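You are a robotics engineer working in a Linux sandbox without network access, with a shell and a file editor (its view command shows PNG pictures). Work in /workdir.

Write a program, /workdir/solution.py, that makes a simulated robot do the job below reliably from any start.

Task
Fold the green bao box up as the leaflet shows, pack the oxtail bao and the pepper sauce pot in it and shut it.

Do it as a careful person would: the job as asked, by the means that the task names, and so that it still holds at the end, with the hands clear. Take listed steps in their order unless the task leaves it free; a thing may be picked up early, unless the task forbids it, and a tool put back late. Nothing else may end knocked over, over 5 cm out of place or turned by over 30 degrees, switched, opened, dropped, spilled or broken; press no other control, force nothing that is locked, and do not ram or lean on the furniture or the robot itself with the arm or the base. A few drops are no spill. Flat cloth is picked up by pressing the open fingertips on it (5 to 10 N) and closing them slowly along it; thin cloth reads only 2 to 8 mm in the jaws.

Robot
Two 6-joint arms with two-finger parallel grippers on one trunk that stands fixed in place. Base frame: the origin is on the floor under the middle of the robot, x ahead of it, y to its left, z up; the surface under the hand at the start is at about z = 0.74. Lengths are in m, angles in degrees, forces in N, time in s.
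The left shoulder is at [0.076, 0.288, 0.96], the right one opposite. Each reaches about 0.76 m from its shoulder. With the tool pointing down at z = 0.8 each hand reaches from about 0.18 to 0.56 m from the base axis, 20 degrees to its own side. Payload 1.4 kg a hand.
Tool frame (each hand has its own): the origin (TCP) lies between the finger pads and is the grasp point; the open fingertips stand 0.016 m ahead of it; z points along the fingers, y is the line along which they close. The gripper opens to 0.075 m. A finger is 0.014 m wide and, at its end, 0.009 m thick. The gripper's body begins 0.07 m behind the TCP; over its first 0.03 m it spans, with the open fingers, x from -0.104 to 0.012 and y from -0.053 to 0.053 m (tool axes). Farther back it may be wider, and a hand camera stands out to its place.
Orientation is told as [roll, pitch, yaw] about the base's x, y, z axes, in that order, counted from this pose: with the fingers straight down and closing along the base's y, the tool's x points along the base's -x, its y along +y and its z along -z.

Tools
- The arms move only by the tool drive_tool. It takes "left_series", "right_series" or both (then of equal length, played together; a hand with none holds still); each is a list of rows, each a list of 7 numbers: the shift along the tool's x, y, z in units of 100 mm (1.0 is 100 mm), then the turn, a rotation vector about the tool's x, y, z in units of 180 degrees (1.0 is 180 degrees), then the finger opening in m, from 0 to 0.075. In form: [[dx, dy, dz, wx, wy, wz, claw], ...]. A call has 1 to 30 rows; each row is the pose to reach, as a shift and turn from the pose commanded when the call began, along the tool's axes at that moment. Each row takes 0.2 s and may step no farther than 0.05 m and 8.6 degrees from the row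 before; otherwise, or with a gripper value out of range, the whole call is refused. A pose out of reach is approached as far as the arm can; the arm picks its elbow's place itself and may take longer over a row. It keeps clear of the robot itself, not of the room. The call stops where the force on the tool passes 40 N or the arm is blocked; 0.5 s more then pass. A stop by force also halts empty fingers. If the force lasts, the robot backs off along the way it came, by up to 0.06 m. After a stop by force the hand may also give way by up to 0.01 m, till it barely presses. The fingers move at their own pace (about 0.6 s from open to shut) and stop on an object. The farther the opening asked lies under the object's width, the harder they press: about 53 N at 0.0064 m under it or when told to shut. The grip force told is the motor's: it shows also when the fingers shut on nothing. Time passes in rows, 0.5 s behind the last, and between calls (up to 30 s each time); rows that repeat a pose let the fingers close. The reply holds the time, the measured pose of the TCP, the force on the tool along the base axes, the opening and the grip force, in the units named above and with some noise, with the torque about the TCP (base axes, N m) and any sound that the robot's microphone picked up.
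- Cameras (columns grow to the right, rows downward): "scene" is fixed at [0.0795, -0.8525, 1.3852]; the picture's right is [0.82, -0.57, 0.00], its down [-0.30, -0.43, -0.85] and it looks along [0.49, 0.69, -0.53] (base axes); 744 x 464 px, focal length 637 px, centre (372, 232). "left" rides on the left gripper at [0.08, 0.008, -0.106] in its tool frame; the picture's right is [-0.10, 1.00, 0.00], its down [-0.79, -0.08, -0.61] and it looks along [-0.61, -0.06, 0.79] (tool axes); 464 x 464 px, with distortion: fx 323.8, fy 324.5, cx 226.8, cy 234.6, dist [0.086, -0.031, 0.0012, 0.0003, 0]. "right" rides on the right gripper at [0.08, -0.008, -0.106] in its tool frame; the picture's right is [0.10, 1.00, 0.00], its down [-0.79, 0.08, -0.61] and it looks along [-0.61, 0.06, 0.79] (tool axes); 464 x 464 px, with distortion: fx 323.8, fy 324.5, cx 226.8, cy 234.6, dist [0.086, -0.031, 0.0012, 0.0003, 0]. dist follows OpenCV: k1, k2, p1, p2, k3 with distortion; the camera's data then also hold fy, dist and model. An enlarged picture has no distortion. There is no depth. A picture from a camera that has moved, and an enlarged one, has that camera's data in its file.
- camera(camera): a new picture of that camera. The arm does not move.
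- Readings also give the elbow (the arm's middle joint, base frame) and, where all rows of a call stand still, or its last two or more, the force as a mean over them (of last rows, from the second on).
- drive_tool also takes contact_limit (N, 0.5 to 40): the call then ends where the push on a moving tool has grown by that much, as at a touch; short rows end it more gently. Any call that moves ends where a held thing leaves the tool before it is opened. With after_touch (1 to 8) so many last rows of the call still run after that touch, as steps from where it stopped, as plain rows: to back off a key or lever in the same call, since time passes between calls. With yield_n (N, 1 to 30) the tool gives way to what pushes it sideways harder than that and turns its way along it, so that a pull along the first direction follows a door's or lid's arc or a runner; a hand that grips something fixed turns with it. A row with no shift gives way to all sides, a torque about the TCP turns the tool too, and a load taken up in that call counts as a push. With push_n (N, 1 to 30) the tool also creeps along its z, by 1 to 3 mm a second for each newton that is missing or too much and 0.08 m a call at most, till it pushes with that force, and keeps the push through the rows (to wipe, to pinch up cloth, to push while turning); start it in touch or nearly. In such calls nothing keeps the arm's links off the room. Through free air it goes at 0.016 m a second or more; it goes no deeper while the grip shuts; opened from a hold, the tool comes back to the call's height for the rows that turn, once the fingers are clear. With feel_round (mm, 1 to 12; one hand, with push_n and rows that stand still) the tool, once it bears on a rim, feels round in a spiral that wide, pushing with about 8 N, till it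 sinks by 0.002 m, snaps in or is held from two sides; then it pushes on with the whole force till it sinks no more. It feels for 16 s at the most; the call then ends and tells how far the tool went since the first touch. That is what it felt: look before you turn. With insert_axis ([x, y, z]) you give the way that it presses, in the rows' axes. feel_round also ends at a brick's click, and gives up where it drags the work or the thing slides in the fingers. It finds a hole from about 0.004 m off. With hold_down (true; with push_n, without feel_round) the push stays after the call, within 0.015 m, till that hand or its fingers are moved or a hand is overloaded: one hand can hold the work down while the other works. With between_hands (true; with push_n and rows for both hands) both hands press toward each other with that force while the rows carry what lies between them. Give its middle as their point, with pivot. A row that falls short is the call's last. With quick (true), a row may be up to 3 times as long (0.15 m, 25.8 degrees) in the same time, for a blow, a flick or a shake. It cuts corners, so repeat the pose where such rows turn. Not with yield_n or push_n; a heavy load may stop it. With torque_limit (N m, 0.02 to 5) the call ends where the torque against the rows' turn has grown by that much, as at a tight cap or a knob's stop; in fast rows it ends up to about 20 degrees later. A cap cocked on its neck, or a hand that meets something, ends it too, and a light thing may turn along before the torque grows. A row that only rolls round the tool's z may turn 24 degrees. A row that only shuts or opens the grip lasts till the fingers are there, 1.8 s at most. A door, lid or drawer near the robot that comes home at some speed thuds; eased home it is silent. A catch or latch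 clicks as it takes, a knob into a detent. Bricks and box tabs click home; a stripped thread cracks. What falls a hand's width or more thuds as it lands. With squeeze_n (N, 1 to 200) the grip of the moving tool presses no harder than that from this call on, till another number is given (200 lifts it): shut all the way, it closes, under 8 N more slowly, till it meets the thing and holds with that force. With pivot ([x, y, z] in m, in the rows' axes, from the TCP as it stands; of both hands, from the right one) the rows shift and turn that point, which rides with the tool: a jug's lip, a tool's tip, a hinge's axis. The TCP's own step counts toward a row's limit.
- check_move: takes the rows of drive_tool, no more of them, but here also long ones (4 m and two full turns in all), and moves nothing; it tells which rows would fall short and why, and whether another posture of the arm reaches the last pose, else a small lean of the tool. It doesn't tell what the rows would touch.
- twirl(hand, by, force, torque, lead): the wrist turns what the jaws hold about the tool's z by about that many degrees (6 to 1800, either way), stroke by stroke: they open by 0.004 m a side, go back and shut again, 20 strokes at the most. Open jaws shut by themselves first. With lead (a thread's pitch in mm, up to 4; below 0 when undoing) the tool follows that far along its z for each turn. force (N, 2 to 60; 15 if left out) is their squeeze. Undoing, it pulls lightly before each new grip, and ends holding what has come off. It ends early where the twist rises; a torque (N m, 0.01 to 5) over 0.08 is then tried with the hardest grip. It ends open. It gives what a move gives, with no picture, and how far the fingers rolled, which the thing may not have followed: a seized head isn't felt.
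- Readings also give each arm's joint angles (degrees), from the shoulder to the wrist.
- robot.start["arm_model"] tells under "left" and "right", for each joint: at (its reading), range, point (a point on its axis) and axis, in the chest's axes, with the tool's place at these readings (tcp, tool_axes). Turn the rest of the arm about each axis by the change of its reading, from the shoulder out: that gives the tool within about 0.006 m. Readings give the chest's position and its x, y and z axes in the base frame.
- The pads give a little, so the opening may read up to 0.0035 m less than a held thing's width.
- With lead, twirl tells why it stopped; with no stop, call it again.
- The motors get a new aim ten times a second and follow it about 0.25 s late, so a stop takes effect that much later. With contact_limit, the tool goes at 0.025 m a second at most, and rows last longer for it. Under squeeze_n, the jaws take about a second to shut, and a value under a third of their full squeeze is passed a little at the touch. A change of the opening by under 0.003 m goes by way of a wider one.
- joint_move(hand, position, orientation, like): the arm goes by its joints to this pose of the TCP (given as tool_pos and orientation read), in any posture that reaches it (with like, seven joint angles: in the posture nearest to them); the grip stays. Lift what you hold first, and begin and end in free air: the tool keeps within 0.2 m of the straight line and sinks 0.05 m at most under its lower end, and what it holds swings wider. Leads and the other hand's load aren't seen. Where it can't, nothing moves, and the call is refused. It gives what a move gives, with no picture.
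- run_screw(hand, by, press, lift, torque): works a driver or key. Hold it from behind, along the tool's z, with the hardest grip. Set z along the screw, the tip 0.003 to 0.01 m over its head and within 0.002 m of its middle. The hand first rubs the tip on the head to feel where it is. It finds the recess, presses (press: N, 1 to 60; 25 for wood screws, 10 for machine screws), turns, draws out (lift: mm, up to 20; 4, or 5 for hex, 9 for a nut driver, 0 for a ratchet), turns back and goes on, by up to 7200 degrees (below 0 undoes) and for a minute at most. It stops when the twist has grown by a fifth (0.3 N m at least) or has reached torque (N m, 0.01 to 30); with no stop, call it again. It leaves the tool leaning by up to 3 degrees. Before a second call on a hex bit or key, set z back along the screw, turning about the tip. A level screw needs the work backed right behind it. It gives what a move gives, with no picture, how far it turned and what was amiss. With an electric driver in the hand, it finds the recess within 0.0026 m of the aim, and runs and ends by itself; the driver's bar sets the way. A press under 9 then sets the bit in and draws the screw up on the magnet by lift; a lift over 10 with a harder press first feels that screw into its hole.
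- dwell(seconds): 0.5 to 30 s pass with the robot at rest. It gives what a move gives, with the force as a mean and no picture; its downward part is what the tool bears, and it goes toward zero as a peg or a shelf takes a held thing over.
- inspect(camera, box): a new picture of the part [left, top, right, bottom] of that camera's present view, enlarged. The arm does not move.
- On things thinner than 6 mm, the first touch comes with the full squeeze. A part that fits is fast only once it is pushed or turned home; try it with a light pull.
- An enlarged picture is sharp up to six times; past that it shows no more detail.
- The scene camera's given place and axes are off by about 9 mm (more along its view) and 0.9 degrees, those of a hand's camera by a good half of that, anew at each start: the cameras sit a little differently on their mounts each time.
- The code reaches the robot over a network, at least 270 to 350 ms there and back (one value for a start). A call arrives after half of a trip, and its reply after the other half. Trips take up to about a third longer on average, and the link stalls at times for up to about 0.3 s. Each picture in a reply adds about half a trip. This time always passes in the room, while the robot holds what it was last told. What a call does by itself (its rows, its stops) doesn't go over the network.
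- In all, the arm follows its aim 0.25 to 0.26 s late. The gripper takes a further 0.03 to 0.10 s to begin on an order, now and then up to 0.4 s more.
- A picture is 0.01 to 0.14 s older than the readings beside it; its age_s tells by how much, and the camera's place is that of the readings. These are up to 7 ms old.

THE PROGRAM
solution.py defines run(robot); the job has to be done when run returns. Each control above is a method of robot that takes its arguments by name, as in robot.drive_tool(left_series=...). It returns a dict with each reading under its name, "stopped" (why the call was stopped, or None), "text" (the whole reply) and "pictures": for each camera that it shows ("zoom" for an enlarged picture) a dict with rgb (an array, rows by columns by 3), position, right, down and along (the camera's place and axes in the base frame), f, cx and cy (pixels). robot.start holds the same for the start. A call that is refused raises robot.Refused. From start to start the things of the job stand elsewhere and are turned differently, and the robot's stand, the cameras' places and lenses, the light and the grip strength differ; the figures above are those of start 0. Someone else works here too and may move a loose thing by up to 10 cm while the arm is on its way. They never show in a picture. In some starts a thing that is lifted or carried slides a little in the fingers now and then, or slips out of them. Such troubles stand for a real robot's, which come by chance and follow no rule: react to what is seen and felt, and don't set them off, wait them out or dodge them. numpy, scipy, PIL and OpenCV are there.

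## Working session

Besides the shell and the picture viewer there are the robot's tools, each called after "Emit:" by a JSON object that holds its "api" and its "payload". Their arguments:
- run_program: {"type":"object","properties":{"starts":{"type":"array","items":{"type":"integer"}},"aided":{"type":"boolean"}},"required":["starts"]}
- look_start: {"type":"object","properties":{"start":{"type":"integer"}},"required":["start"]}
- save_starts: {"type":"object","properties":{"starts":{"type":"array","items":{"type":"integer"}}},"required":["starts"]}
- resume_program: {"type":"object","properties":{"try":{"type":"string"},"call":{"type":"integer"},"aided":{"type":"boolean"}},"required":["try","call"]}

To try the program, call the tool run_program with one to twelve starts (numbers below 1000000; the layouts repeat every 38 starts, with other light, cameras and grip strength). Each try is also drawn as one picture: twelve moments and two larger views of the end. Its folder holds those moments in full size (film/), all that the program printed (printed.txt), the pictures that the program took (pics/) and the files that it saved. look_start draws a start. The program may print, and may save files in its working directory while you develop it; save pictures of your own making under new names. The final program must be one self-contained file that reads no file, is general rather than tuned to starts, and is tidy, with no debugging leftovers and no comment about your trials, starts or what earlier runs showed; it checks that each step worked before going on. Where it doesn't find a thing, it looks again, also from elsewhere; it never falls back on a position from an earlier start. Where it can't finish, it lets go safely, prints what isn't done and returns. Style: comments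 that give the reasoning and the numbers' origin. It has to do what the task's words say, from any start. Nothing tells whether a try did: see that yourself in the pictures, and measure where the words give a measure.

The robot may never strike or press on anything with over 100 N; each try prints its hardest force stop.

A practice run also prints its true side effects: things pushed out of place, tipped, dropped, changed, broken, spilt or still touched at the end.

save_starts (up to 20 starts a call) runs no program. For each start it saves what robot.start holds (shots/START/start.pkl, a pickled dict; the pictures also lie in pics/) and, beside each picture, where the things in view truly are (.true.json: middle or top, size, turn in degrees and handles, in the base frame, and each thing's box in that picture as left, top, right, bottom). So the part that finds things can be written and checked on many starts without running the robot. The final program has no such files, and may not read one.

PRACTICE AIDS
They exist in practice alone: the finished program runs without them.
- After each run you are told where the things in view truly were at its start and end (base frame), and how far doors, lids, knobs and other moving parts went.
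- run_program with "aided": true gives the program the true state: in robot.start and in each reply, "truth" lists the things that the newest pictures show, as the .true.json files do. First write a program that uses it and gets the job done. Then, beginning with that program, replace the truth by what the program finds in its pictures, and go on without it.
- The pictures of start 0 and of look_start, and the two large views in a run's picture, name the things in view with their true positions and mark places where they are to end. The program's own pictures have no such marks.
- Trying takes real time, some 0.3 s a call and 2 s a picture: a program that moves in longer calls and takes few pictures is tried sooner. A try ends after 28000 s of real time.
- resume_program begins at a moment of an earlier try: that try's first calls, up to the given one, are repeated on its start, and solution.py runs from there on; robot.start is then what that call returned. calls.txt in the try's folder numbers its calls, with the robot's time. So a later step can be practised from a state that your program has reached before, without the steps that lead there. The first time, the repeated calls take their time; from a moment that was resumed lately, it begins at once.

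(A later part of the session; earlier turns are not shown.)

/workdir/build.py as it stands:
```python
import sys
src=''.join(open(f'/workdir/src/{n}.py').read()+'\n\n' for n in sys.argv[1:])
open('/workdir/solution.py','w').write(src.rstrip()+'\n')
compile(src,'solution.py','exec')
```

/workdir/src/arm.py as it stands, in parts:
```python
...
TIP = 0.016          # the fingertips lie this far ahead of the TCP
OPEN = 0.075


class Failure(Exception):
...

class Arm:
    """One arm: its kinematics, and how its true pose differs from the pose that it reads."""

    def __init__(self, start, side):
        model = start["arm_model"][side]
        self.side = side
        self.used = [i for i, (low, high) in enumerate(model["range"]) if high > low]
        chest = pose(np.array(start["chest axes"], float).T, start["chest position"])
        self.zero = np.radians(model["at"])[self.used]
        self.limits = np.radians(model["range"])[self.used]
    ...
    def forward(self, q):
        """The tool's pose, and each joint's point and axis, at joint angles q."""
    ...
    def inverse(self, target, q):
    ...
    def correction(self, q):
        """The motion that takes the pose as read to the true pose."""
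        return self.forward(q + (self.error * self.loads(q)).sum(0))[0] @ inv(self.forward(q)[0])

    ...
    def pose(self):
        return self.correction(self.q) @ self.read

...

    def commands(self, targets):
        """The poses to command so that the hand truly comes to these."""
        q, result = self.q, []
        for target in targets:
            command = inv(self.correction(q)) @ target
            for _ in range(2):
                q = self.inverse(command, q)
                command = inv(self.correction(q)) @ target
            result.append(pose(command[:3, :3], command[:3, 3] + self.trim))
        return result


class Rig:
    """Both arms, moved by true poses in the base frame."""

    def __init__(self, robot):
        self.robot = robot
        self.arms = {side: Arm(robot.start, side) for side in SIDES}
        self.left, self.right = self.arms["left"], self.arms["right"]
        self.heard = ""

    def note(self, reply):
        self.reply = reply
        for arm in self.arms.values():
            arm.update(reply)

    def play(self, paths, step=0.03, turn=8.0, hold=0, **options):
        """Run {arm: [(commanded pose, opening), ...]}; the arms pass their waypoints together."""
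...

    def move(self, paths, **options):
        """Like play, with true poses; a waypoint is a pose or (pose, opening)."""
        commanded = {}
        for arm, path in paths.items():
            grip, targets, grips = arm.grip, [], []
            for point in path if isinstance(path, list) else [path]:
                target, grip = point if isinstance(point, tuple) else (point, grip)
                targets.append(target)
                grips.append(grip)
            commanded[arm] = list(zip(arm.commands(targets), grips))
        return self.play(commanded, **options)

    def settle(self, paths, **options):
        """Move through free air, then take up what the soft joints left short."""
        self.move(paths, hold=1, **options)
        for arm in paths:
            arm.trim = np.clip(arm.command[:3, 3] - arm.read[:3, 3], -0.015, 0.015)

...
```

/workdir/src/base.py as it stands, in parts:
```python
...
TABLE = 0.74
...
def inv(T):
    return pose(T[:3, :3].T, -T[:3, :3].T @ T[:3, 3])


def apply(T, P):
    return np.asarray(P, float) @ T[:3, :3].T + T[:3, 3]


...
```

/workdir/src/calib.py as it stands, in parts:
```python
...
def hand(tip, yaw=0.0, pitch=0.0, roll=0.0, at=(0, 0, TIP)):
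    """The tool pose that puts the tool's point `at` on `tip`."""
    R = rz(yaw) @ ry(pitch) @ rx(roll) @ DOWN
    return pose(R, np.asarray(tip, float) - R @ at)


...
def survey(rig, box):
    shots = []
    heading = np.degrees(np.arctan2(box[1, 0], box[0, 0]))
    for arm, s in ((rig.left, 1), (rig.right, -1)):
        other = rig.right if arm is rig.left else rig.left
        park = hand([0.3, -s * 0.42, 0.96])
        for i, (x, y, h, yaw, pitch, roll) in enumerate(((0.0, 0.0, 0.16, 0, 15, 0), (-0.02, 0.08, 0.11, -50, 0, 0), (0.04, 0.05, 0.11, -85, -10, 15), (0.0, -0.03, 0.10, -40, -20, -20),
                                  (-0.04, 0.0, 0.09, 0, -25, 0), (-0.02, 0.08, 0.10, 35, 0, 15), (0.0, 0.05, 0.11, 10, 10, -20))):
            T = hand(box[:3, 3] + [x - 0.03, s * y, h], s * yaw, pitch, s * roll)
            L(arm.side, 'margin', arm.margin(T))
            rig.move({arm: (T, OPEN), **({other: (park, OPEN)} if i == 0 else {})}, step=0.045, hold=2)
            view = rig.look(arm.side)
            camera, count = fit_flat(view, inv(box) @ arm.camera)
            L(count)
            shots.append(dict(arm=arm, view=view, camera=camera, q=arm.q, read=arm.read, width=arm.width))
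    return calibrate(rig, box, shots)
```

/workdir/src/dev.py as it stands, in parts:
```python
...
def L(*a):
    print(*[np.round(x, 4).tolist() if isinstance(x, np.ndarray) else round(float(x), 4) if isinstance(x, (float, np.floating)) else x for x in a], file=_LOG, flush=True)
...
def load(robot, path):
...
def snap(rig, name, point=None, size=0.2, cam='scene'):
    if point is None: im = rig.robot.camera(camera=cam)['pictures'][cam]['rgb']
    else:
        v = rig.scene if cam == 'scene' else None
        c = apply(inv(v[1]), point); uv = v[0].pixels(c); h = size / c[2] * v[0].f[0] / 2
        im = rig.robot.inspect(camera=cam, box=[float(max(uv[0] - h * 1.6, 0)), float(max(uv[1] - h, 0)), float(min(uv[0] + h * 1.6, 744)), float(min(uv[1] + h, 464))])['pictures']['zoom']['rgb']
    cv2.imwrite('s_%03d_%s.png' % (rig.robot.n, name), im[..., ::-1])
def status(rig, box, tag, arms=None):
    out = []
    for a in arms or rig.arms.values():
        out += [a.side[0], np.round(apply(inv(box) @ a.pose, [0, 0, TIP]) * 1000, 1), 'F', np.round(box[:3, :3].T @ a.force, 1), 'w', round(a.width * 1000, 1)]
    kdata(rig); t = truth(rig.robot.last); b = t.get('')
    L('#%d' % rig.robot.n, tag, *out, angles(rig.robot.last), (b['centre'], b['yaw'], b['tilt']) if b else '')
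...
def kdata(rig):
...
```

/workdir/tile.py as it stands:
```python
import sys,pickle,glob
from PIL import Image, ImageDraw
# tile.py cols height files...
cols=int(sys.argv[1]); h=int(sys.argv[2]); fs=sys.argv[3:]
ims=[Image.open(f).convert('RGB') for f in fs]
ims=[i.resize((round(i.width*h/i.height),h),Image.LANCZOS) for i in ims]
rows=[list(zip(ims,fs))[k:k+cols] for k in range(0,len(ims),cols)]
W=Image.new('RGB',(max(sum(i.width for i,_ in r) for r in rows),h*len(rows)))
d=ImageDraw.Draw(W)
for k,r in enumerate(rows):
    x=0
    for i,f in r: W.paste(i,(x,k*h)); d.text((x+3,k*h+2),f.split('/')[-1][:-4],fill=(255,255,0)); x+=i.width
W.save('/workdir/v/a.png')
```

```bash
cd /workdir; R=$(ls -d runs/* | tail -1); echo $R; cut -d'(' -f1,2 $R/log.txt; python3 tile.py 2 464 $R/s_*
```

```text
runs/011_start0
#32 above l [28.0, 70.1, 34.1] F [-0.8, 1.2, 0.6] w 0.1 r [-135.0, -50.6, 34.1] F [0.8, 0.3, 0.4] w 0.0 {} ([0.37, -0.074, 0.741], -84.0, 0)
#33 down l [33.3, 65.0, 4.7] F [-2.2, 2.6, 7.0] w 0.1 r [-136.7, -48.2, 4.3] F [0.1, -0.4, 1.0] w 0.0 {} ([0.372, -0.076, 0.741], -84.0, 0)
#34 in l [33.3, 64.9, 4.6] F [-2.1, 2.9, 5.9] w 0.1 r [-136.2, -49.5, 2.9] F [-3.6, -0.3, 3.8] w 0.0 {} ([0.372, -0.076, 0.741], -84.0, 0)
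#35 in l [33.3, 64.9, 4.6] F [-2.2, 2.6, 5.8] w 0.1 r [-135.9, -49.5, 2.9] F [-4.1, -0.1, 4.3] w 0.0 {} ([0.372, -0.076, 0.741], -84.0, 0)
#36 in l [33.4, 64.8, 4.6] F [-2.4, 2.6, 6.4] w 0.1 r [-135.1, -50.0, 2.9] F [-4.6, -0.2, 5.2] w 0.0 {} ([0.372, -0.076, 0.741], -84.0, 0)
#37 3 l [33.4, 64.8, 4.6] F [-2.4, 2.7, 6.9] w 0.1 r [-135.2, -49.8, 3.0] F [-1.3, -0.5, 3.8] w 0.0 {} ([0.372, -0.076, 0.741], -84.0, 0)
#38 6 l [33.7, 64.5, 4.7] F [-1.9, 2.3, 5.2] w 0.1 r [-127.7, -49.6, 4.6] F [-0.1, 0.3, -0.8] w 0.0 {} ([0.373, -0.077, 0.741], -84.0, 0)
#39 10 l [34.2, 64.3, 4.9] F [-1.2, 1.7, 5.0] w 0.1 r [-123.1, -48.8, 9.6] F [-0.2, 0.4, -1.0] w 0.0 {'fw': 1} ([0.374, -0.077, 0.741], -84.0, 0)
#40 20 l [34.2, 64.3, 4.8] F [-2.3, 1.8, 5.6] w 0.1 r [-116.6, -47.0, 20.3] F [0.3, 0.4, -1.2] w 0.0 {'fw': 1} ([0.374, -0.077, 0.741], -84.0, 0)
#41 30 l [34.2, 64.2, 4.8] F [-2.0, 2.3, 6.1] w 0.1 r [-113.6, -47.3, 30.8] F [-0.2, 0.9, -1.2] w 0.0 {'fw': 1} ([0.374, -0.077, 0.741], -84.0, 0)
#42 45 l [34.3, 64.2, 4.8] F [-2.3, 2.6, 6.4] w 0.1 r [-104.1, -47.6, 43.8] F [-0.5, 0.3, -1.3] w 0.0 {'fw': 1} ([0.374, -0.077, 0.741], -84.0, 0)
#45 -0.085 l [34.3, 64.2, 4.8] F [-2.3, 2.4, 6.3] w 0.1 r [-96.5, -47.2, 43.5] F [-1.8, 0.3, 0.3] w 0.0 {'fw': 1} ([0.374, -0.077, 0.741], -84.0, 0)
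#46 back l [34.3, 64.1, 4.8] F [-2.1, 2.3, 6.4] w 0.1 r [-135.5, -48.1, 42.1] F [2.0, -0.2, -0.6] w 0.0 {'fw': 1} ([0.374, -0.077, 0.741], -84.0, 0)
#47 -0.07 l [34.4, 64.0, 4.8] F [-2.0, 2.6, 6.6] w 0.1 r [-82.0, -49.2, 42.0] F [-1.5, 0.3, -0.3] w 0.0 {'fw': 1} ([0.374, -0.077, 0.741], -84.0, 0)
#48 back l [34.4, 64.0, 4.8] F [-1.9, 2.2, 6.6] w 0.1 r [-136.0, -47.8, 41.7] F [1.9, -0.2, -0.5] w 0.0 {'fw': 1} ([0.374, -0.077, 0.741], -84.0, 0)
#49 -0.056 l [34.4, 63.9, 4.8] F [-1.8, 2.0, 6.2] w 0.1 r [-67.0, -48.0, 42.9] F [-1.9, 0.1, 0.2] w 0.0 {'fw': 1} ([0.374, -0.077, 0.741], -84.0, 0)
#50 back l [34.5, 63.7, 4.8] F [-1.6, 2.3, 6.4] w 0.1 r [-135.1, -47.3, 41.2] F [1.6, -0.4, -0.3] w 0.0 {'fw': 1} ([0.374, -0.077, 0.741], -84.0, 0)
#51 -0.04 l [34.5, 63.8, 4.8] F [-1.8, 2.5, 6.5] w 0.1 r [-51.0, -47.7, 42.5] F [-2.2, 0.1, 0.1] w 0.0 {'fw': 1} ([0.374, -0.078, 0.741], -84.0, 0)
#52 back l [34.6, 63.3, 4.7] F [-1.7, 2.2, 6.1] w 0.1 r [-135.0, -47.3, 41.3] F [1.8, 0.0, -0.8] w 0.0 {'fw': 1} ([0.374, -0.078, 0.741], -84.0, 0)
#53 -0.025 l [34.6, 63.2, 4.7] F [-1.9, 2.1, 6.2] w 0.1 r [-35.6, -47.9, 42.5] F [-2.8, -0.2, 0.2] w 0.0 {'fw': 1} ([0.374, -0.078, 0.741], -84.0, 0)
#54 back l [34.6, 63.1, 4.7] F [-1.8, 2.2, 6.6] w 0.1 r [-135.6, -47.8, 42.5] F [1.7, -0.2, -0.5] w 0.0 {'fw': 1} ([0.374, -0.078, 0.741], -84.0, 0)
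#57 dwell l [34.6, 63.1, 4.7] F [-1.8, 2.2, 6.6] w 0.1 r [-135.6, -47.8, 42.5] F [1.7, -0.2, -0.5] w 0.0 {'fw': 1} ([0.374, -0.078, 0.741], -84.0, 0)
#58 dwell l [34.6, 63.1, 4.7] F [-1.8, 2.2, 6.6] w 0.1 r [-135.6, -47.8, 42.5] F [1.7, -0.2, -0.5] w 0.0 {'fw': 1} ([0.375, -0.078, 0.741], -84.0, 0)
#59 dwell l [34.6, 63.1, 4.7] F [-1.8, 2.2, 6.6] w 0.1 r [-135.6, -47.8, 42.5] F [1.7, -0.2, -0.5] w 0.0 {'fw': 1} ([0.375, -0.078, 0.741], -84.0, 0)
```

```bash
cd /workdir; python3 - <<'EOF'
import pickle, numpy as np
np.set_printoptions(suppress=True,linewidth=200,precision=2)
KD=pickle.load(open('runs/011_start0/kd.pkl','rb'))
for side in ('left','right'):
    D=np.array([d for s,d,t in KD if s==side]); T=np.array([t for s,d,t in KD if s==side])
    for j in range(6):
        A=np.c_[D[:,j],np.ones(len(D))]; c=np.linalg.lstsq(A,-T[:,j],rcond=None)[0]
        print(side,j,c,np.std(A@c+T[:,j]).round(3))
    for d,t in list(zip(D,T))[:12 if side=='right' else 3]: print(np.degrees(d),-t)
EOF
```

```text
left 0 [2.13 0.09] 0.085
left 1 [78.28 -0.29] 0.25
left 2 [45.37 -0.02] 0.104
left 3 [ 4.2  -0.23] 0.07
left 4 [5.13 0.1 ] 0.045
left 5 [-2.05 -0.12] 0.022
[-0.22  0.38 -0.55  0.2  -0.24 -1.22] [ 0.13 -0.01 -0.4  -0.31 -0.04 -0.06]
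[-0.48  1.81  0.33 -1.39 -0.3  -1.03] [ 0.07  2.26  0.36 -0.39  0.13 -0.11]
[-0.48  1.78  0.37 -1.41 -0.3  -1.03] [ 0.22  1.8   0.07 -0.45  0.02 -0.08]
right 0 [60.11  0.1 ] 0.123
right 1 [16.41 -0.03] 0.225
right 2 [75.01  0.23] 0.549
right 3 [14.05 -0.04] 0.312
right 4 [5.73 0.04] 0.184
right 5 [12.53  0.01] 0.053
[ 0.2   0.21  0.08 -0.02 -0.43 -0.17] [ 0.1   0.24  0.46  0.23 -0.03 -0.  ]
[ 0.04  0.17  0.08  0.07 -0.33  0.15] [ 0.06  0.21  0.11  0.01 -0.    0.03]
[-0.22  0.39 -0.26 -0.97 -0.02 -0.5 ] [-0.41  0.16 -0.93 -0.69  0.32 -0.16]
[-0.54  0.6  -0.49 -2.11  0.52 -1.09] [-0.52  0.21 -1.02 -0.78  0.45 -0.19]
[-0.52  0.75 -0.85 -3.08  1.35 -1.14] [-0.58  0.24 -1.22 -0.99  0.49 -0.24]
[-0.33  0.1  -0.38 -3.03  1.41 -0.82] [-0.1   0.48 -0.14 -0.36  0.17 -0.09]
[-0.19 -0.46 -0.23 -1.49  0.7  -0.24] [-0.09 -0.25 -0.19 -0.09  0.09 -0.04]
[-0.27 -0.16 -0.5  -0.31  0.27 -0.3 ] [-0.1  -0.32 -0.26 -0.11  0.07 -0.07]
[-0.3  -0.35 -0.35  0.54  0.14 -0.15] [-0.04 -0.21 -0.04  0.07  0.03  0.01]
[-0.37 -0.12 -0.44  0.34  0.04 -0.2 ] [-0.21 -0.26 -0.16  0.01  0.14 -0.04]
[-0.26 -0.37 -0.14  0.2  -0.09 -0.07] [-0.09 -0.34 -0.37 -0.09  0.03 -0.05]
[-0.32  0.31 -0.08 -0.09 -0.21 -0.13] [-0.3  -0.18 -0.59 -0.37  0.17 -0.09]
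```

```bash
cd /workdir/src; cat > e3.py <<'EOF'
def run(robot):
    rig, d = load(robot, '009_start0/cal'); box = d['box']; Lh, Rh = rig.left, rig.right
    p = np.array([0.33, -0.38, TABLE]); at = (0, 0, 0.0173)
    def show(tag):
        kdata(rig); s, dq, tau = KD[-1]
        L(tag, 'pos', np.round((apply(Rh.pose, at) - p) * 1000, 1), 'F', np.round(Rh.force, 1), 'dq', np.round(np.degrees(dq), 2), 'tau', np.round(-tau, 2), 't', rig.reply['time'])
    rig.settle({Rh: hand(p + [0, 0, 0.02], at=at)}); show('above')
    for d in ((0, 0, 0), (0, 0, -5), (0, 0, -10), (0, 0, -15), (0, 0, -15), (0, 0, -10), (0, 0, -15), (10, 0, -15), (20, 0, -15), (20, 0, -15), (0, 0, -15), (-10, 0, -15), (0, 0, -15), (0, 10, -15), (0, 20, -15), (0, 0, -15), (0, 0, -5), (0, 0, 5), (0, 0, 10)):
        rig.move({Rh: hand(p + np.array(d) / 1000, at=at)}, step=0.005, hold=3); show(d)
    rig.note(robot.dwell(seconds=5)); show('dwell')
    rig.move({Rh: hand(p + [0, 0, 0.001], at=at)}, step=0.005, hold=3); show('near')
    rig.play({Rh: [(Rh.command, 0.0)]}, hold=10, push_n=12, hold_down=True); show('push')
    L(rig.reply['text'])
    rig.note(robot.dwell(seconds=5)); show('dwell')
    rig.play({Rh: [(Rh.command, 0.0)]}, hold=3); show('still')
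    rig.move({Rh: hand(p + [0, 0, 0.02], at=at)}, step=0.005, hold=3); show('up20')
EOF
python3 ../build.py base model vision0 arm calib dev e3
```

```text
(no output)
```

Emit:
{"api": "resume_program", "payload": {"try": "009_start0", "call": 31, "aided": true}}

```text
start 0: the program ran to its end; ended at 111 s after 26 calls; force stops 0; side effects: none; picture: runs/012_start0/film.png
truly, at the start (base frame, m): green bao box middle [0.37, -0.074, 0.741], turned -84.0 degrees; oxtail bao middle [0.436, 0.278, 0.761], turned 51.0 degrees; green bao box inside top [0.374, -0.074, 0.742], turned -84.0 degrees; pepper sauce pot middle [0.504, -0.331, 0.756], turned -177.0 degrees; green bao box left wall top middle [0.354, 0.085, 0.741], turned to 0.0 degrees (shut 90.0, open 0.0); green bao box left outer wall middle [0.358, 0.049, 0.741], turned to -0.0 degrees (shut 90.0, open 0.0); green bao box left inner wall middle [0.351, 0.12, 0.741], turned to 0.0 degrees (shut 90.0, open 0.0); green bao box left front ear middle [0.272, 0.029, 0.741], turned to -0.0 degrees (shut 90.0, open 0.0); green bao box left back ear middle [0.446, 0.047, 0.741], turned to 0.0 degrees (shut 90.0, open 0.0); green bao box right wall top middle [0.387, -0.234, 0.741], turned to 0.0 degrees (shut 90.0, open 0.0); green bao box right inner wall middle [0.39, -0.269, 0.741], turned to 0.0 degrees (shut 90.0, open 0.0); green bao box right outer wall middle [0.383, -0.198, 0.741], turned to -0.0 degrees (shut 90.0, open 0.0); green bao box right front ear middle [0.294, -0.196, 0.741], turned to -0.0 degrees (shut 90.0, open 0.0); green bao box front wall middle [0.282, -0.083, 0.741], turned to 0.0 degrees (shut 90.0, open 0.0); green bao box right back ear middle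 [0.469, -0.178, 0.741], turned to 0.0 degrees (shut 90.0, open 0.0); green bao box back wall middle [0.46, -0.065, 0.741], turned to -0.0 degrees (shut 90.0, open 0.0)
truly, at the end (base frame, m): green bao box middle [0.37, -0.074, 0.741], turned -84.0 degrees; oxtail bao middle [0.436, 0.278, 0.761], turned 51.0 degrees; green bao box inside top [0.374, -0.074, 0.742], turned -84.0 degrees; pepper sauce pot middle [0.504, -0.331, 0.756], turned -177.0 degrees; green bao box right inner wall middle [0.39, -0.269, 0.741], turned to 0.0 degrees (shut 90.0, open 0.0); green bao box right wall top middle [0.387, -0.234, 0.741], turned to 0.0 degrees (shut 90.0, open 0.0); green bao box right front ear middle [0.294, -0.196, 0.741], turned to -0.0 degrees (shut 90.0, open 0.0); green bao box right outer wall middle [0.383, -0.198, 0.741], turned to -0.0 degrees (shut 90.0, open 0.0); green bao box right back ear middle [0.469, -0.178, 0.741], turned to 0.0 degrees (shut 90.0, open 0.0); green bao box left inner wall middle [0.351, 0.12, 0.741], turned to 0.0 degrees (shut 90.0, open 0.0); green bao box left wall top middle [0.354, 0.085, 0.741], turned to 0.0 degrees (shut 90.0, open 0.0); green bao box front wall middle [0.282, -0.083, 0.741], turned to 0.0 degrees (shut 90.0, open 0.0); green bao box right lid wing middle [0.559, -0.164, 0.741], turned to 0.0 degrees (shut 90.0, open 0.0); green bao box left outer wall middle [0.358, 0.049, 0.741], turned to -0.0 degrees (shut 90.0, open 0.0); green bao box left front ear middle [0.272, 0.029, 0.741], turned to -0.0 degrees (shut 90.0, open 0.0); green bao box back wall middle [0.46, -0.065, 0.741], turned to -0.0 degrees (shut 90.0, open 0.0)
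truly, parts that move: green bao box left wall top turns from 90 (shut) to 0 (open) degrees: 0 at the start, 0 to 0 on the way, 0 at the end; green bao box left outer wall turns from 90 (shut) to 0 (open) degrees: -0 at the start, -0 to -0 on the way, -0 at the end; green bao box left inner wall turns from 90 (shut) to 0 (open) degrees: 0 at the start, 0 to 0 on the way, 0 at the end; green bao box left front ear turns from 90 (shut) to 0 (open) degrees: -0 at the start, -0 to -0 on the way, -0 at the end; green bao box left back ear turns from 90 (shut) to 0 (open) degrees: 0 at the start, 0 to 0 on the way, 0 at the end; green bao box right wall top turns from 90 (shut) to 0 (open) degrees: 0 at the start, 0 to 0 on the way, 0 at the end; green bao box right inner wall turns from 90 (shut) to 0 (open) degrees: 0 at the start, 0 to 0 on the way, 0 at the end; green bao box right outer wall turns from 90 (shut) to 0 (open) degrees: -0 at the start, -0 to -0 on the way, -0 at the end
```

```bash
cd /workdir; R=$(ls -d runs/* | tail -1); echo $R; grep -v -e ^left_ -e ^chest $R/log.txt
```

```text
runs/012_start0
above pos [-1.0, 1.2, 20.1] F [-0.7, 0.5, 0.4] dq [-0.18, 0.23, -0.34, 0.13, 0.04, 0.01] tau [-0.08, -0.04, -0.28, -0.21, 0.04, -0.02] t 52.9
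(0, 0, 0) pos [3.2, -1.1, 1.7] F [-0.4, 0.5, 0.7] dq [-0.12, 0.39, 0.02, 0.13, 0.05, 0.06] tau [-0.09, 0.06, -0.16, -0.18, 0.08, -0.03] t 55.4
(0, 0, -5) pos [3.5, -1.3, 0.4] F [-0.4, 0.2, 4.1] dq [-0.1, 0.95, 0.28, -0.67, 0.05, 0.08] tau [-0.02, 0.99, 0.31, -0.3, 0.03, -0.03] t 57.2
(0, 0, -10) pos [3.6, -1.3, 0.1] F [-1.1, 0.7, 8.0] dq [-0.1, 1.78, 0.4, -1.61, 0.05, 0.08] tau [-0.09, 1.87, 0.48, -0.63, 0.01, -0.07] t 59.1
(0, 0, -15) pos [3.6, -1.5, -0.1] F [-1.5, 1.1, 12.5] dq [-0.07, 2.61, 0.53, -2.57, 0.05, 0.11] tau [-0.21, 2.92, 0.79, -0.97, 0.01, -0.06] t 61.0
(0, 0, -15) pos [3.6, -1.5, -0.1] F [-1.7, 1.4, 11.4] dq [-0.07, 2.61, 0.53, -2.57, 0.05, 0.11] tau [-0.27, 2.59, 0.56, -0.98, 0.04, -0.08] t 62.6
(0, 0, -10) pos [3.7, -1.3, 0.2] F [-1.0, 0.6, 6.6] dq [-0.11, 1.78, 0.43, -1.64, 0.05, 0.07] tau [-0.12, 1.5, 0.33, -0.57, -0.01, -0.01] t 64.5
(0, 0, -15) pos [3.6, -1.5, -0.1] F [-1.6, 1.2, 11.9] dq [-0.07, 2.61, 0.53, -2.57, 0.05, 0.11] tau [-0.21, 2.72, 0.64, -1.0, 0.02, -0.09] t 66.4
(10, 0, -15) pos [4.9, 0.1, -0.2] F [-3.3, 0.7, 11.3] dq [-0.02, 2.34, 0.35, -4.15, -0.02, 0.26] tau [0.04, 2.39, 0.0, -1.31, -0.08, -0.03] t 68.2
(20, 0, -15) pos [5.6, 0.3, -0.1] F [-3.6, 0.4, 11.0] dq [0.22, 2.28, -0.17, -5.36, -0.23, 0.47] tau [0.15, 2.25, -0.17, -1.42, -0.1, -0.04] t 70.1
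(20, 0, -15) pos [5.6, 0.3, -0.1] F [-3.0, 0.4, 11.1] dq [0.22, 2.28, -0.17, -5.35, -0.23, 0.47] tau [0.06, 2.39, 0.06, -1.3, -0.08, 0.02] t 71.8
(0, 0, -15) pos [3.7, -1.2, -0.3] F [1.3, 0.9, 12.0] dq [-0.24, 2.09, 1.27, -3.43, -0.2, -0.16] tau [-0.34, 3.43, 1.95, -0.25, 0.09, -0.07] t 74.0
(-10, 0, -15) pos [2.7, -1.7, 0.2] F [2.7, 1.3, 11.8] dq [-0.45, 2.26, 1.67, -2.22, 0.03, -0.37] tau [-0.56, 3.47, 2.4, 0.01, 0.24, -0.09] t 75.9
(0, 0, -15) pos [3.7, -1.1, -0.3] F [-1.7, 1.0, 11.1] dq [-0.15, 2.44, 0.74, -2.79, 0.01, -0.07] tau [-0.18, 2.51, 0.54, -0.98, 0.01, -0.05] t 77.8
(0, 10, -15) pos [3.8, 1.2, 0.1] F [1.0, -2.6, 11.1] dq [0.54, 2.27, 1.17, -2.96, -1.1, 0.81] tau [0.62, 3.25, 2.07, -0.11, -0.33, 0.12] t 79.7
(0, 20, -15) pos [3.7, 1.6, 0.1] F [0.5, -4.6, 11.4] dq [1.01, 2.29, 1.06, -2.39, -3.25, 1.37] tau [1.21, 3.27, 2.03, -0.16, -0.78, 0.21] t 81.5
(0, 0, -15) pos [3.5, -1.1, -0.0] F [-1.5, 1.3, 10.8] dq [-0.48, 2.46, 0.74, -2.85, -0.62, -0.41] tau [-0.22, 2.54, 0.63, -0.86, 0.08, -0.09] t 83.8
(0, 0, -5) pos [3.5, -1.2, 0.4] F [0.5, 0.8, 3.4] dq [-0.3, 0.79, 0.51, -0.95, -0.31, -0.23] tau [-0.22, 0.93, 0.51, -0.11, 0.07, -0.06] t 85.9
(0, 0, 5) pos [2.2, -1.7, 3.9] F [0.5, 0.0, -0.8] dq [-0.18, -0.28, 0.18, 0.24, -0.35, -0.11] tau [-0.01, -0.06, 0.15, 0.19, 0.02, -0.04] t 88.0
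(0, 0, 10) pos [1.4, -1.2, 8.0] F [0.8, 0.2, -1.1] dq [-0.21, -0.38, 0.04, 0.35, -0.28, -0.04] tau [-0.1, -0.12, 0.2, 0.25, 0.06, -0.0] t 89.8
dwell pos [1.5, -1.1, 8.1] F [0.4, 0.1, -0.6] dq [-0.21, -0.31, -0.04, 0.44, -0.26, -0.03] tau [-0.03, -0.1, 0.07, 0.11, 0.01, -0.04] t 95.7
near pos [3.8, -2.2, 3.1] F [-0.0, 0.3, 0.8] dq [-0.1, 0.36, 0.22, 0.04, -0.24, -0.02] tau [-0.07, 0.2, 0.06, -0.05, 0.02, -0.04] t 97.5
   #53 drive_tool None {'right_still pressing with': 12}
push pos [3.9, -1.7, -0.3] F [-1.6, 0.4, 10.7] dq [-0.21, -0.26, 0.18, 0.61, -0.26, -0.03] tau [0.01, 2.42, 0.57, -0.92, -0.07, -0.04] t 100.6
time: 100.6
right_tool_pos: [0.3327, -0.3752, 0.7553]
right_orientation: [2.9, -0.3, -1.4]
right_force: [-1.5, 0.6, 12.5]
right_mean force: [-1.55, 0.39, 10.68]
right_still pressing with: 12
right_wrist_torque: [-0.02, 0.07, 0.0]
right_grip_width: 0.0
right_finger_force: 37.6
right_joint angles: [-15.0, 31.9, 0.0, 120.2, 28.3, 87.2, -13.6]
right_elbow: [0.2134, -0.341, 1.1864]
right joints allow a turn about the tool's z of: [140.0, -110.0]
dwell pos [4.0, -1.6, -0.4] F [-1.3, 0.4, 13.3] dq [-0.28, -0.43, 0.41, 0.35, -0.31, -0.0] tau [-0.05, 3.24, 1.06, -0.92, -0.06, -0.02] t 106.4
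still pos [4.1, -1.6, -0.4] F [-1.2, 0.6, 13.3] dq [-0.28, -0.45, 0.44, 0.34, -0.31, -0.01] tau [-0.11, 3.19, 1.02, -0.97, -0.03, -0.03] t 108.1
up20 pos [3.7, -1.5, 0.7] F [1.2, 0.1, -0.8] dq [-0.29, -3.38, -0.36, 3.95, -0.33, -0.11] tau [-0.11, 0.01, 0.37, 0.29, 0.06, -0.02] t 110.3
```

```bash
cd /workdir/src
cat > e4.py <<'EOF'
def run(robot):
    rig, d = load(robot, '009_start0/cal'); box = d['box']; Lh, Rh = rig.left, rig.right
    Y = -0.04
    # pivot = outer edge of finger B
    def f(roll, z, w=0.075, x=-0.0425):
        return box @ hand([x, Y, z], 90, 0, roll, (0, -w / 2 - 0.009, 0.0173))
    rig.settle({Rh: (f(0, 0.02), 0.075)}); status(rig, box, 'above', [Rh])
    rig.settle({Rh: (f(0, 0.008), 0.075)}); status(rig, box, 'above', [Rh])
    rig.move({Rh: f(-1.5, -0.012)}, step=0.005, hold=2); status(rig, box, 'down', [Rh])
    snap(rig, 'down', apply(box, [-0.08, Y, 0]), 0.15); snap(rig, 'down', cam='right')
    rig.move({Rh: (f(-1.5, -0.012), 0.0)}, hold=6, squeeze_n=5); status(rig, box, 'shut', [Rh]); L(rig.reply['right_finger_force'])
    snap(rig, 'shut', cam='right')
    for a in (3, 6, 10, 20, 30, 40):
        rig.move({Rh: f(a, -0.012, Rh.width)}, turn=2, hold=2); status(rig, box, a, [Rh])
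        if a in (10, 40): snap(rig, 'a%d' % a, cam='right')
    rig.move({Rh: (f(a, -0.012, Rh.width), 0.075)}, hold=4); status(rig, box, 'open', [Rh])
    rig.move({Rh: f(a, 0.1)}, hold=2); status(rig, box, 'up', [Rh])
    snap(rig, 'end', box[:3, 3], 0.25)
EOF
python3 ../build.py base model vision0 arm calib dev e4
```

```text
(no output)
```

Emit:
{"api": "resume_program", "payload": {"try": "009_start0", "call": 31, "aided": true}}

```text
start 0: the program ran to its end; ended at 84 s after 18 calls; force stops 1, the hardest at 40 N; side effects: bao box is still touched; picture: runs/013_start0/film.png
truly, at the start (base frame, m): green bao box middle [0.37, -0.074, 0.741], turned -84.0 degrees; oxtail bao middle [0.436, 0.278, 0.761], turned 51.0 degrees; green bao box inside top [0.374, -0.074, 0.742], turned -84.0 degrees; pepper sauce pot middle [0.504, -0.331, 0.756], turned -177.0 degrees; green bao box left wall top middle [0.354, 0.085, 0.741], turned to 0.0 degrees (shut 90.0, open 0.0); green bao box left outer wall middle [0.358, 0.049, 0.741], turned to -0.0 degrees (shut 90.0, open 0.0); green bao box left inner wall middle [0.351, 0.12, 0.741], turned to 0.0 degrees (shut 90.0, open 0.0); green bao box left front ear middle [0.272, 0.029, 0.741], turned to -0.0 degrees (shut 90.0, open 0.0); green bao box left back ear middle [0.446, 0.047, 0.741], turned to 0.0 degrees (shut 90.0, open 0.0); green bao box right wall top middle [0.387, -0.234, 0.741], turned to 0.0 degrees (shut 90.0, open 0.0); green bao box right inner wall middle [0.39, -0.269, 0.741], turned to 0.0 degrees (shut 90.0, open 0.0); green bao box right outer wall middle [0.383, -0.198, 0.741], turned to -0.0 degrees (shut 90.0, open 0.0); green bao box right front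 ear middle [0.294, -0.196, 0.741], turned to -0.0 degrees (shut 90.0, open 0.0); green bao box front wall middle [0.282, -0.083, 0.741], turned to 0.0 degrees (shut 90.0, open 0.0); green bao box right back ear middle [0.469, -0.178, 0.741], turned to 0.0 degrees (shut 90.0, open 0.0); green bao box back wall middle [0.46, -0.065, 0.741], turned to -0.0 degrees (shut 90.0, open 0.0)
truly, at the end (base frame, m): green bao box middle [0.389, -0.073, 0.741], turned -85.0 degrees; oxtail bao middle [0.436, 0.278, 0.761], turned 51.0 degrees; pepper sauce pot middle [0.504, -0.331, 0.756], turned -177.0 degrees; green bao box front wall middle [0.3, -0.08, 0.742], turned to 1.0 degrees (shut 90.0, open 0.0); green bao box right front ear middle [0.31, -0.193, 0.742], turned to 0.8 degrees (shut 90.0, open 0.0); green bao box right outer wall middle [0.399, -0.197, 0.741], turned to 0.0 degrees (shut 90.0, open 0.0); green bao box right wall top middle [0.402, -0.233, 0.741], turned to 0.1 degrees (shut 90.0, open 0.0); green bao box left front ear middle [0.292, 0.033, 0.742], turned to 0.5 degrees (shut 90.0, open 0.0); green bao box back wall middle [0.478, -0.066, 0.741], turned to -0.1 degrees (shut 90.0, open 0.0); green bao box left outer wall middle [0.379, 0.051, 0.741], turned to 0.2 degrees (shut 90.0, open 0.0); green bao box right inner wall middle [0.405, -0.268, 0.741], turned to 0.1 degrees (shut 90.0, open 0.0); green bao box right back ear middle [0.486, -0.179, 0.741], turned to 0.3 degrees (shut 90.0, open 0.0); green bao box left wall top middle [0.376, 0.087, 0.741], turned to -0.1 degrees (shut 90.0, open 0.0); green bao box left back ear middle [0.467, 0.047, 0.741], turned to 0.3 degrees (shut 90.0, open 0.0); green bao box left inner wall middle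 [0.373, 0.122, 0.741], turned to -0.1 degrees (shut 90.0, open 0.0); green bao box lid middle [0.566, -0.058, 0.741], turned to -0.0 degrees (shut 90.0, open 0.0)
truly, parts that move: green bao box left wall top turns from 90 (shut) to 0 (open) degrees: 0 at the start, -0.1 to 0 on the way, -0.1 at the end; green bao box left outer wall turns from 90 (shut) to 0 (open) degrees: -0 at the start, -0 to 0.2 on the way, 0.2 at the end; green bao box left inner wall turns from 90 (shut) to 0 (open) degrees: 0 at the start, -0.2 to 0 on the way, -0.1 at the end; green bao box left front ear turns from 90 (shut) to 0 (open) degrees: -0 at the start, -0 to 0.5 on the way, 0.5 at the end; green bao box left back ear turns from 90 (shut) to 0 (open) degrees: 0 at the start, 0 to 0.3 on the way, 0.3 at the end; green bao box right wall top turns from 90 (shut) to 0 (open) degrees: 0 at the start, 0 to 0.2 on the way, 0.1 at the end; green bao box right inner wall turns from 90 (shut) to 0 (open) degrees: 0 at the start, 0 to 0.1 on the way, 0.1 at the end; green bao box right outer wall turns from 90 (shut) to 0 (open) degrees: -0 at the start, -0 to 0.2 on the way, 0 at the end
```

```bash
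cd /workdir; R=$(ls -d runs/* | tail -1); echo $R; cat $R/log.txt;  python3 tile.py 3 400 $R/s_*
```

```text
runs/013_start0
#32 above r [-90.2, -41.6, 21.7] F [-0.6, -1.1, 1.2] w 75.0 {} ([0.37, -0.074, 0.741], -84.0, 0)
#33 above r [-88.1, -40.2, 9.2] F [-0.5, -0.4, 1.1] w 75.0 {} ([0.37, -0.074, 0.741], -84.0, 0)
#34 down r [-86.8, -37.4, 0.8] F [-0.0, -0.2, 12.4] w 75.0 {} ([0.37, -0.074, 0.741], -84.0, 0)
#37 shut r [-88.9, -38.1, 0.5] F [-1.7, 0.3, 12.6] w 67.5 {} ([0.371, -0.074, 0.741], -84.0, 0)
3.8
#39 3 r [-88.5, -37.7, 3.5] F [-4.6, 0.3, 8.8] w 64.1 {'fw': 4} ([0.371, -0.074, 0.741], -84.0, 0)
#40 6 r [-82.9, -37.0, 4.5] F [-2.8, -0.0, 7.0] w 50.0 {} ([0.37, -0.074, 0.741], -84.0, 0)
#41 10 r [-70.9, -37.0, 3.9] F [-1.1, 0.4, 5.3] w 8.6 {} ([0.366, -0.075, 0.741], -84.0, 0)
#43 20 r [-66.6, -37.2, 4.5] F [-3.1, 0.1, 4.6] w 0.0 {} ([0.363, -0.075, 0.741], -84.0, 0)
#44 30 r [-61.9, -38.3, 6.0] F [-2.4, 0.0, 4.0] w 0.0 {} ([0.367, -0.076, 0.741], -84.0, 0)
#45 40 r [-57.7, -38.7, 7.6] F [-4.3, -0.8, 3.2] w 0.0 {} ([0.369, -0.076, 0.741], -84.0, 0)
   #47 drive_tool stopped in row 1 (right hand): the force on the tool passed its limit at 40 N (the readings are from after the stop); the commanded pose is now the measured one {'stops so far': '1, the hardest at 40 N', 'stopped in row 1 (right hand)': 'the force on the tool passed its limit at 40 N (the readings are from after the stop); the commanded pose is now the measured one'}
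#47 open r [-68.0, -35.4, 31.0] F [-2.7, -0.2, 6.6] w 65.0 {'fw': 1, 'rfe': 1} ([0.389, -0.073, 0.741], -85.0, 0)
   #48 drive_tool None {'right hand out of reach, approached as far as the arm can': 'row 1 (row 1: joint 4 at its end (1 is at the shoulder); short by 0.025 m and 1.0 degrees)', 'stops so far': '1, the hardest at 40 N'}
#48 up r [-70.0, -34.3, 33.0] F [-1.8, -0.3, 6.3] w 74.0 {'fw': 1, 'rfe': 1} ([0.389, -0.073, 0.741], -85.0, 0)
```

View /workdir/v/a.png

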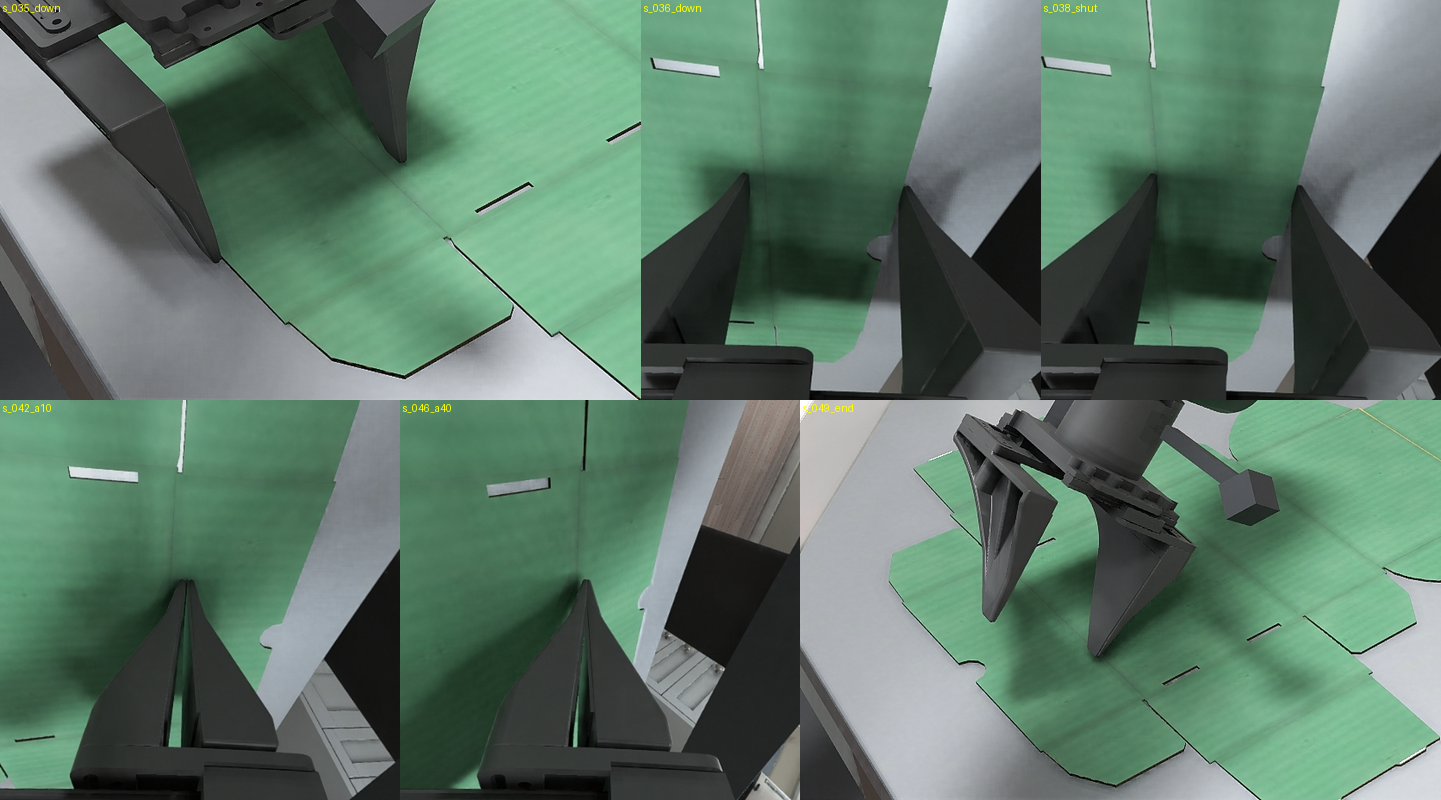

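```bash
cd /workdir/src; python3 - <<'EOF'
s=open('arm.py').read()
s=s.replace('''class Arm:
''','''class Aim:
    """A true tool pose, with the opening and a force that the tool's point `at` is to exert there."""

    def __init__(self, target, grip=None, push=(0, 0, 0), at=(0, 0, TIP)):
        self.target, self.grip, self.push, self.at = target, grip, np.array(push, float), at


class Arm:
''')
s=s.replace('''OPEN = 0.075
''','''OPEN = 0.075
STIFFNESS = np.array([80, 80, 80, 12, 12, 10.0])     # N m per radian, from pressing on the table
''')
a=s.index('    def commands(self'); b=s.index('class Rig')
s=s[:a]+'''    def commands(self, aims):
        """The (pose, opening) to command for each aim: the soft joints need a lead to push."""
        q, grip, result = self.q, self.grip, []
        for aim in aims:
            command = inv(self.correction(q)) @ aim.target
            for _ in range(2):
                q = self.inverse(command, q)
                command = inv(self.correction(q)) @ aim.target
            T, points, axes = self.forward(q)
            lead = np.cross(axes, apply(T, aim.at) - points) @ aim.push / STIFFNESS
            command = self.forward(q + lead)[0] @ inv(T) @ command
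            grip = grip if aim.grip is None else aim.grip
            result.append((pose(command[:3, :3], command[:3, 3] + self.trim), grip))
        return result


'''+s[b:]
a=s.index('    def move(self'); b=s.index('    def settle')
s=s[:a]+'''    def move(self, paths, **options):
        """Like play, with a true pose or an Aim, or a list of them, for each arm."""
        commanded = {}
        for arm, path in paths.items():
            path = path if isinstance(path, list) else [path]
            commanded[arm] = arm.commands([p if isinstance(p, Aim) else Aim(p) for p in path])
        return self.play(commanded, **options)

'''+s[b:]
open('arm.py','w').write(s)
s=open('calib.py').read()
s=s.replace("{arm: (T, OPEN), **({other: (park, OPEN)}","{arm: Aim(T, OPEN), **({other: Aim(park, OPEN)}").replace("0.0155","0.0142")
open('calib.py','w').write(s)
EOF
cat > e4.py <<'EOF'
def run(robot):
    rig, d = load(robot, '009_start0/cal'); box = d['box']; Lh, Rh = rig.left, rig.right
    Y = -0.04
    def f(roll, z=0.001, N=0, grip=None, w=0.075, x=-0.0415):
        at = (0, -w / 2 - 0.009, 0.0173)
        return Aim(box @ hand([x, Y, z], 90, 0, roll, at), grip, (0, 0, -N), at)
    rig.settle({Rh: f(0, 0.02, grip=0.075)}); status(rig, box, 'above', [Rh])
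    rig.settle({Rh: f(-1, 0.008)}); status(rig, box, 'above', [Rh])
    rig.move({Rh: [f(-1.5, N=3), f(-3, N=20)]}, step=0.005, hold=2); status(rig, box, 'down', [Rh])
    snap(rig, 'down', cam='right')
    rig.move({Rh: f(-3, N=20, grip=0.0)}, hold=3, squeeze_n=3.5); status(rig, box, 'shut', [Rh]); L(rig.reply['right_finger_force'], rig.reply['right_orientation'])
    for a in (-2, -1, 0, 1, 3, 6, 10, 20, 30, 40):
        rig.move({Rh: f(a, N=20, w=Rh.width)}, turn=0.5 if a < 3 else 2, hold=1); status(rig, box, a, [Rh]); L(rig.reply['right_finger_force'], np.round(np.degrees(np.arcsin(Rh.pose[2, 1])), 1))
        if a in (1, 10, 40): snap(rig, 'a%d' % a, cam='right')
    w = Rh.width
    rig.move({Rh: [f(a, N=3, w=w), f(a, 0.01, w=w)]}, hold=1); status(rig, box, 'lifted', [Rh])
    rig.move({Rh: f(a, 0.03, grip=0.075)}, hold=3, squeeze_n=200); status(rig, box, 'open', [Rh])
    snap(rig, 'end', box[:3, 3], 0.25)
EOF
python3 ../build.py base model vision0 arm calib dev e4
```

```text
(no output)
```

Emit:
{"api": "resume_program", "payload": {"try": "009_start0", "call": 31, "aided": true}}

```text
start 0: the program ran to its end; ended at 87 s after 21 calls; force stops 0; side effects: none; picture: runs/014_start0/film.png
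truly, at the start (base frame, m): green bao box middle [0.37, -0.074, 0.741], turned -84.0 degrees; oxtail bao middle [0.436, 0.278, 0.761], turned 51.0 degrees; green bao box inside top [0.374, -0.074, 0.742], turned -84.0 degrees; pepper sauce pot middle [0.504, -0.331, 0.756], turned -177.0 degrees; green bao box left wall top middle [0.354, 0.085, 0.741], turned to 0.0 degrees (shut 90.0, open 0.0); green bao box left outer wall middle [0.358, 0.049, 0.741], turned to -0.0 degrees (shut 90.0, open 0.0); green bao box left inner wall middle [0.351, 0.12, 0.741], turned to 0.0 degrees (shut 90.0, open 0.0); green bao box left front ear middle [0.272, 0.029, 0.741], turned to -0.0 degrees (shut 90.0, open 0.0); green bao box left back ear middle [0.446, 0.047, 0.741], turned to 0.0 degrees (shut 90.0, open 0.0); green bao box right wall top middle [0.387, -0.234, 0.741], turned to 0.0 degrees (shut 90.0, open 0.0); green bao box right inner wall middle [0.39, -0.269, 0.741], turned to 0.0 degrees (shut 90.0, open 0.0); green bao box right outer wall middle [0.383, -0.198, 0.741], turned to -0.0 degrees (shut 90.0, open 0.0); green bao box right front ear middle [0.294, -0.196, 0.741], turned to -0.0 degrees (shut 90.0, open 0.0); green bao box front wall middle [0.282, -0.083, 0.741], turned to 0.0 degrees (shut 90.0, open 0.0); green bao box right back ear middle [0.469, -0.178, 0.741], turned to 0.0 degrees (shut 90.0, open 0.0); green bao box back wall middle [0.46, -0.065, 0.741], turned to -0.0 degrees (shut 90.0, open 0.0)
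truly, at the end (base frame, m): green bao box middle [0.366, -0.074, 0.741], turned -84.0 degrees; oxtail bao middle [0.436, 0.278, 0.761], turned 51.0 degrees; green bao box inside top [0.37, -0.074, 0.742], turned -84.0 degrees; pepper sauce pot middle [0.504, -0.331, 0.756], turned -177.0 degrees; green bao box front wall middle [0.277, -0.083, 0.744], turned to 5.4 degrees (shut 90.0, open 0.0); green bao box right front ear middle [0.29, -0.196, 0.744], turned to 0.0 degrees (shut 90.0, open 0.0); green bao box right outer wall middle [0.378, -0.198, 0.741], turned to 0.0 degrees (shut 90.0, open 0.0); green bao box right wall top middle [0.382, -0.234, 0.741], turned to -0.0 degrees (shut 90.0, open 0.0); green bao box back wall middle [0.455, -0.065, 0.741], turned to 0.0 degrees (shut 90.0, open 0.0); green bao box left front ear middle [0.267, 0.03, 0.744], turned to 0.1 degrees (shut 90.0, open 0.0); green bao box right inner wall middle [0.385, -0.269, 0.741], turned to -0.0 degrees (shut 90.0, open 0.0); green bao box right back ear middle [0.464, -0.178, 0.741], turned to 0.0 degrees (shut 90.0, open 0.0); green bao box left outer wall middle [0.354, 0.05, 0.741], turned to 0.0 degrees (shut 90.0, open 0.0); green bao box left wall top middle [0.35, 0.085, 0.741], turned to 0.0 degrees (shut 90.0, open 0.0); green bao box left back ear middle [0.442, 0.047, 0.741], turned to 0.0 degrees (shut 90.0, open 0.0); green bao box lid middle [0.543, -0.057, 0.741], turned to -0.0 degrees (shut 90.0, open 0.0)
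truly, parts that move: green bao box left wall top turns from 90 (shut) to 0 (open) degrees: 0 at the start, 0 to 0 on the way, 0 at the end; green bao box left outer wall turns from 90 (shut) to 0 (open) degrees: -0 at the start, -0 to 0.1 on the way, 0 at the end; green bao box left inner wall turns from 90 (shut) to 0 (open) degrees: 0 at the start, 0 to 0 on the way, 0 at the end; green bao box left front ear turns from 90 (shut) to 0 (open) degrees: -0 at the start, -0 to 0.1 on the way, 0.1 at the end; green bao box left back ear turns from 90 (shut) to 0 (open) degrees: 0 at the start, 0 to 0 on the way, 0 at the end; green bao box right wall top turns from 90 (shut) to 0 (open) degrees: 0 at the start, 0 to 0 on the way, -0 at the end; green bao box right inner wall turns from 90 (shut) to 0 (open) degrees: 0 at the start, 0 to 0 on the way, -0 at the end; green bao box right outer wall turns from 90 (shut) to 0 (open) degrees: -0 at the start, -0 to 0.1 on the way, 0 at the end
```

```bash
cd /workdir; R=$(ls -d runs/* | tail -1); echo $R; cat $R/log.txt;  python3 tile.py 3 400 $R/s_*
```

```text
runs/014_start0
#32 above r [-87.9, -41.5, 21.6] F [1.2, 1.1, -0.6] w 75.0 {} ([0.37, -0.074, 0.741], -84.0, 0)
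#33 above r [-86.7, -38.2, 9.4] F [-0.6, -1.1, 2.2] w 75.0 {} ([0.37, -0.074, 0.741], -84.0, 0)
#34 down r [-95.1, -41.6, -1.0] F [4.7, 1.5, 22.4] w 74.4 {} ([0.37, -0.074, 0.741], -84.0, 0)
#36 shut r [-96.4, -40.9, -0.7] F [1.9, 0.8, 22.2] w 65.9 {} ([0.367, -0.075, 0.741], -84.0, 0)
6.1 [1.8, -2.1, 94.5]
#37 -2 r [-94.5, -41.0, -0.1] F [-1.6, 0.8, 21.7] w 65.9 {'fw': 1} ([0.367, -0.075, 0.741], -84.0, 0)
6.1 -0.4
#38 -1 r [-94.1, -41.1, 0.2] F [-3.1, 0.6, 20.3] w 65.9 {'fw': 1} ([0.367, -0.075, 0.741], -84.0, 0)
5.6 0.1
#39 0 r [-93.5, -41.1, 0.7] F [-3.6, 0.9, 20.8] w 65.9 {'fw': 2} ([0.367, -0.075, 0.741], -84.0, 0)
5.3 1.0
#40 1 r [-93.4, -40.8, 1.2] F [-3.7, 1.0, 20.0] w 66.0 {'fw': 3} ([0.367, -0.075, 0.741], -84.0, 0)
5.3 1.8
#42 3 r [-92.8, -40.7, 2.7] F [-3.2, 0.8, 19.5] w 66.0 {'fw': 6} ([0.367, -0.075, 0.741], -84.0, 0)
5.1 4.0
#43 6 r [-92.0, -40.7, 4.7] F [-1.8, 1.8, 17.6] w 65.9 {'fw': 9} ([0.367, -0.075, 0.741], -84.0, 0)
5.1 6.9
#44 10 r [-91.1, -40.2, 6.9] F [-2.2, 1.3, 18.1] w 65.8 {'fw': 12} ([0.367, -0.075, 0.741], -84.0, 0)
4.0 10.6
#46 20 r [-88.6, -40.1, 13.1] F [-3.0, 0.9, 17.8] w 65.0 {'fw': 23} ([0.367, -0.075, 0.741], -84.0, 0)
2.3 20.5
#47 30 r [-77.6, -39.3, 13.7] F [2.0, 1.4, 13.9] w 42.3 {'fw': 5} ([0.366, -0.075, 0.741], -84.0, 0)
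0.0 29.6
#48 40 r [-64.2, -39.0, 6.5] F [0.9, 0.7, 10.9] w 7.5 {'fw': 5} ([0.363, -0.075, 0.741], -84.0, 0)
0.0 39.3
#50 lifted r [-55.1, -39.0, 15.3] F [1.6, 0.6, 0.2] w 0.4 {'fw': 5} ([0.366, -0.074, 0.741], -84.0, 0)
#51 open r [-76.8, -42.2, 57.9] F [2.4, 0.8, -0.4] w 74.6 {'fw': 5} ([0.366, -0.074, 0.741], -84.0, 0)
```

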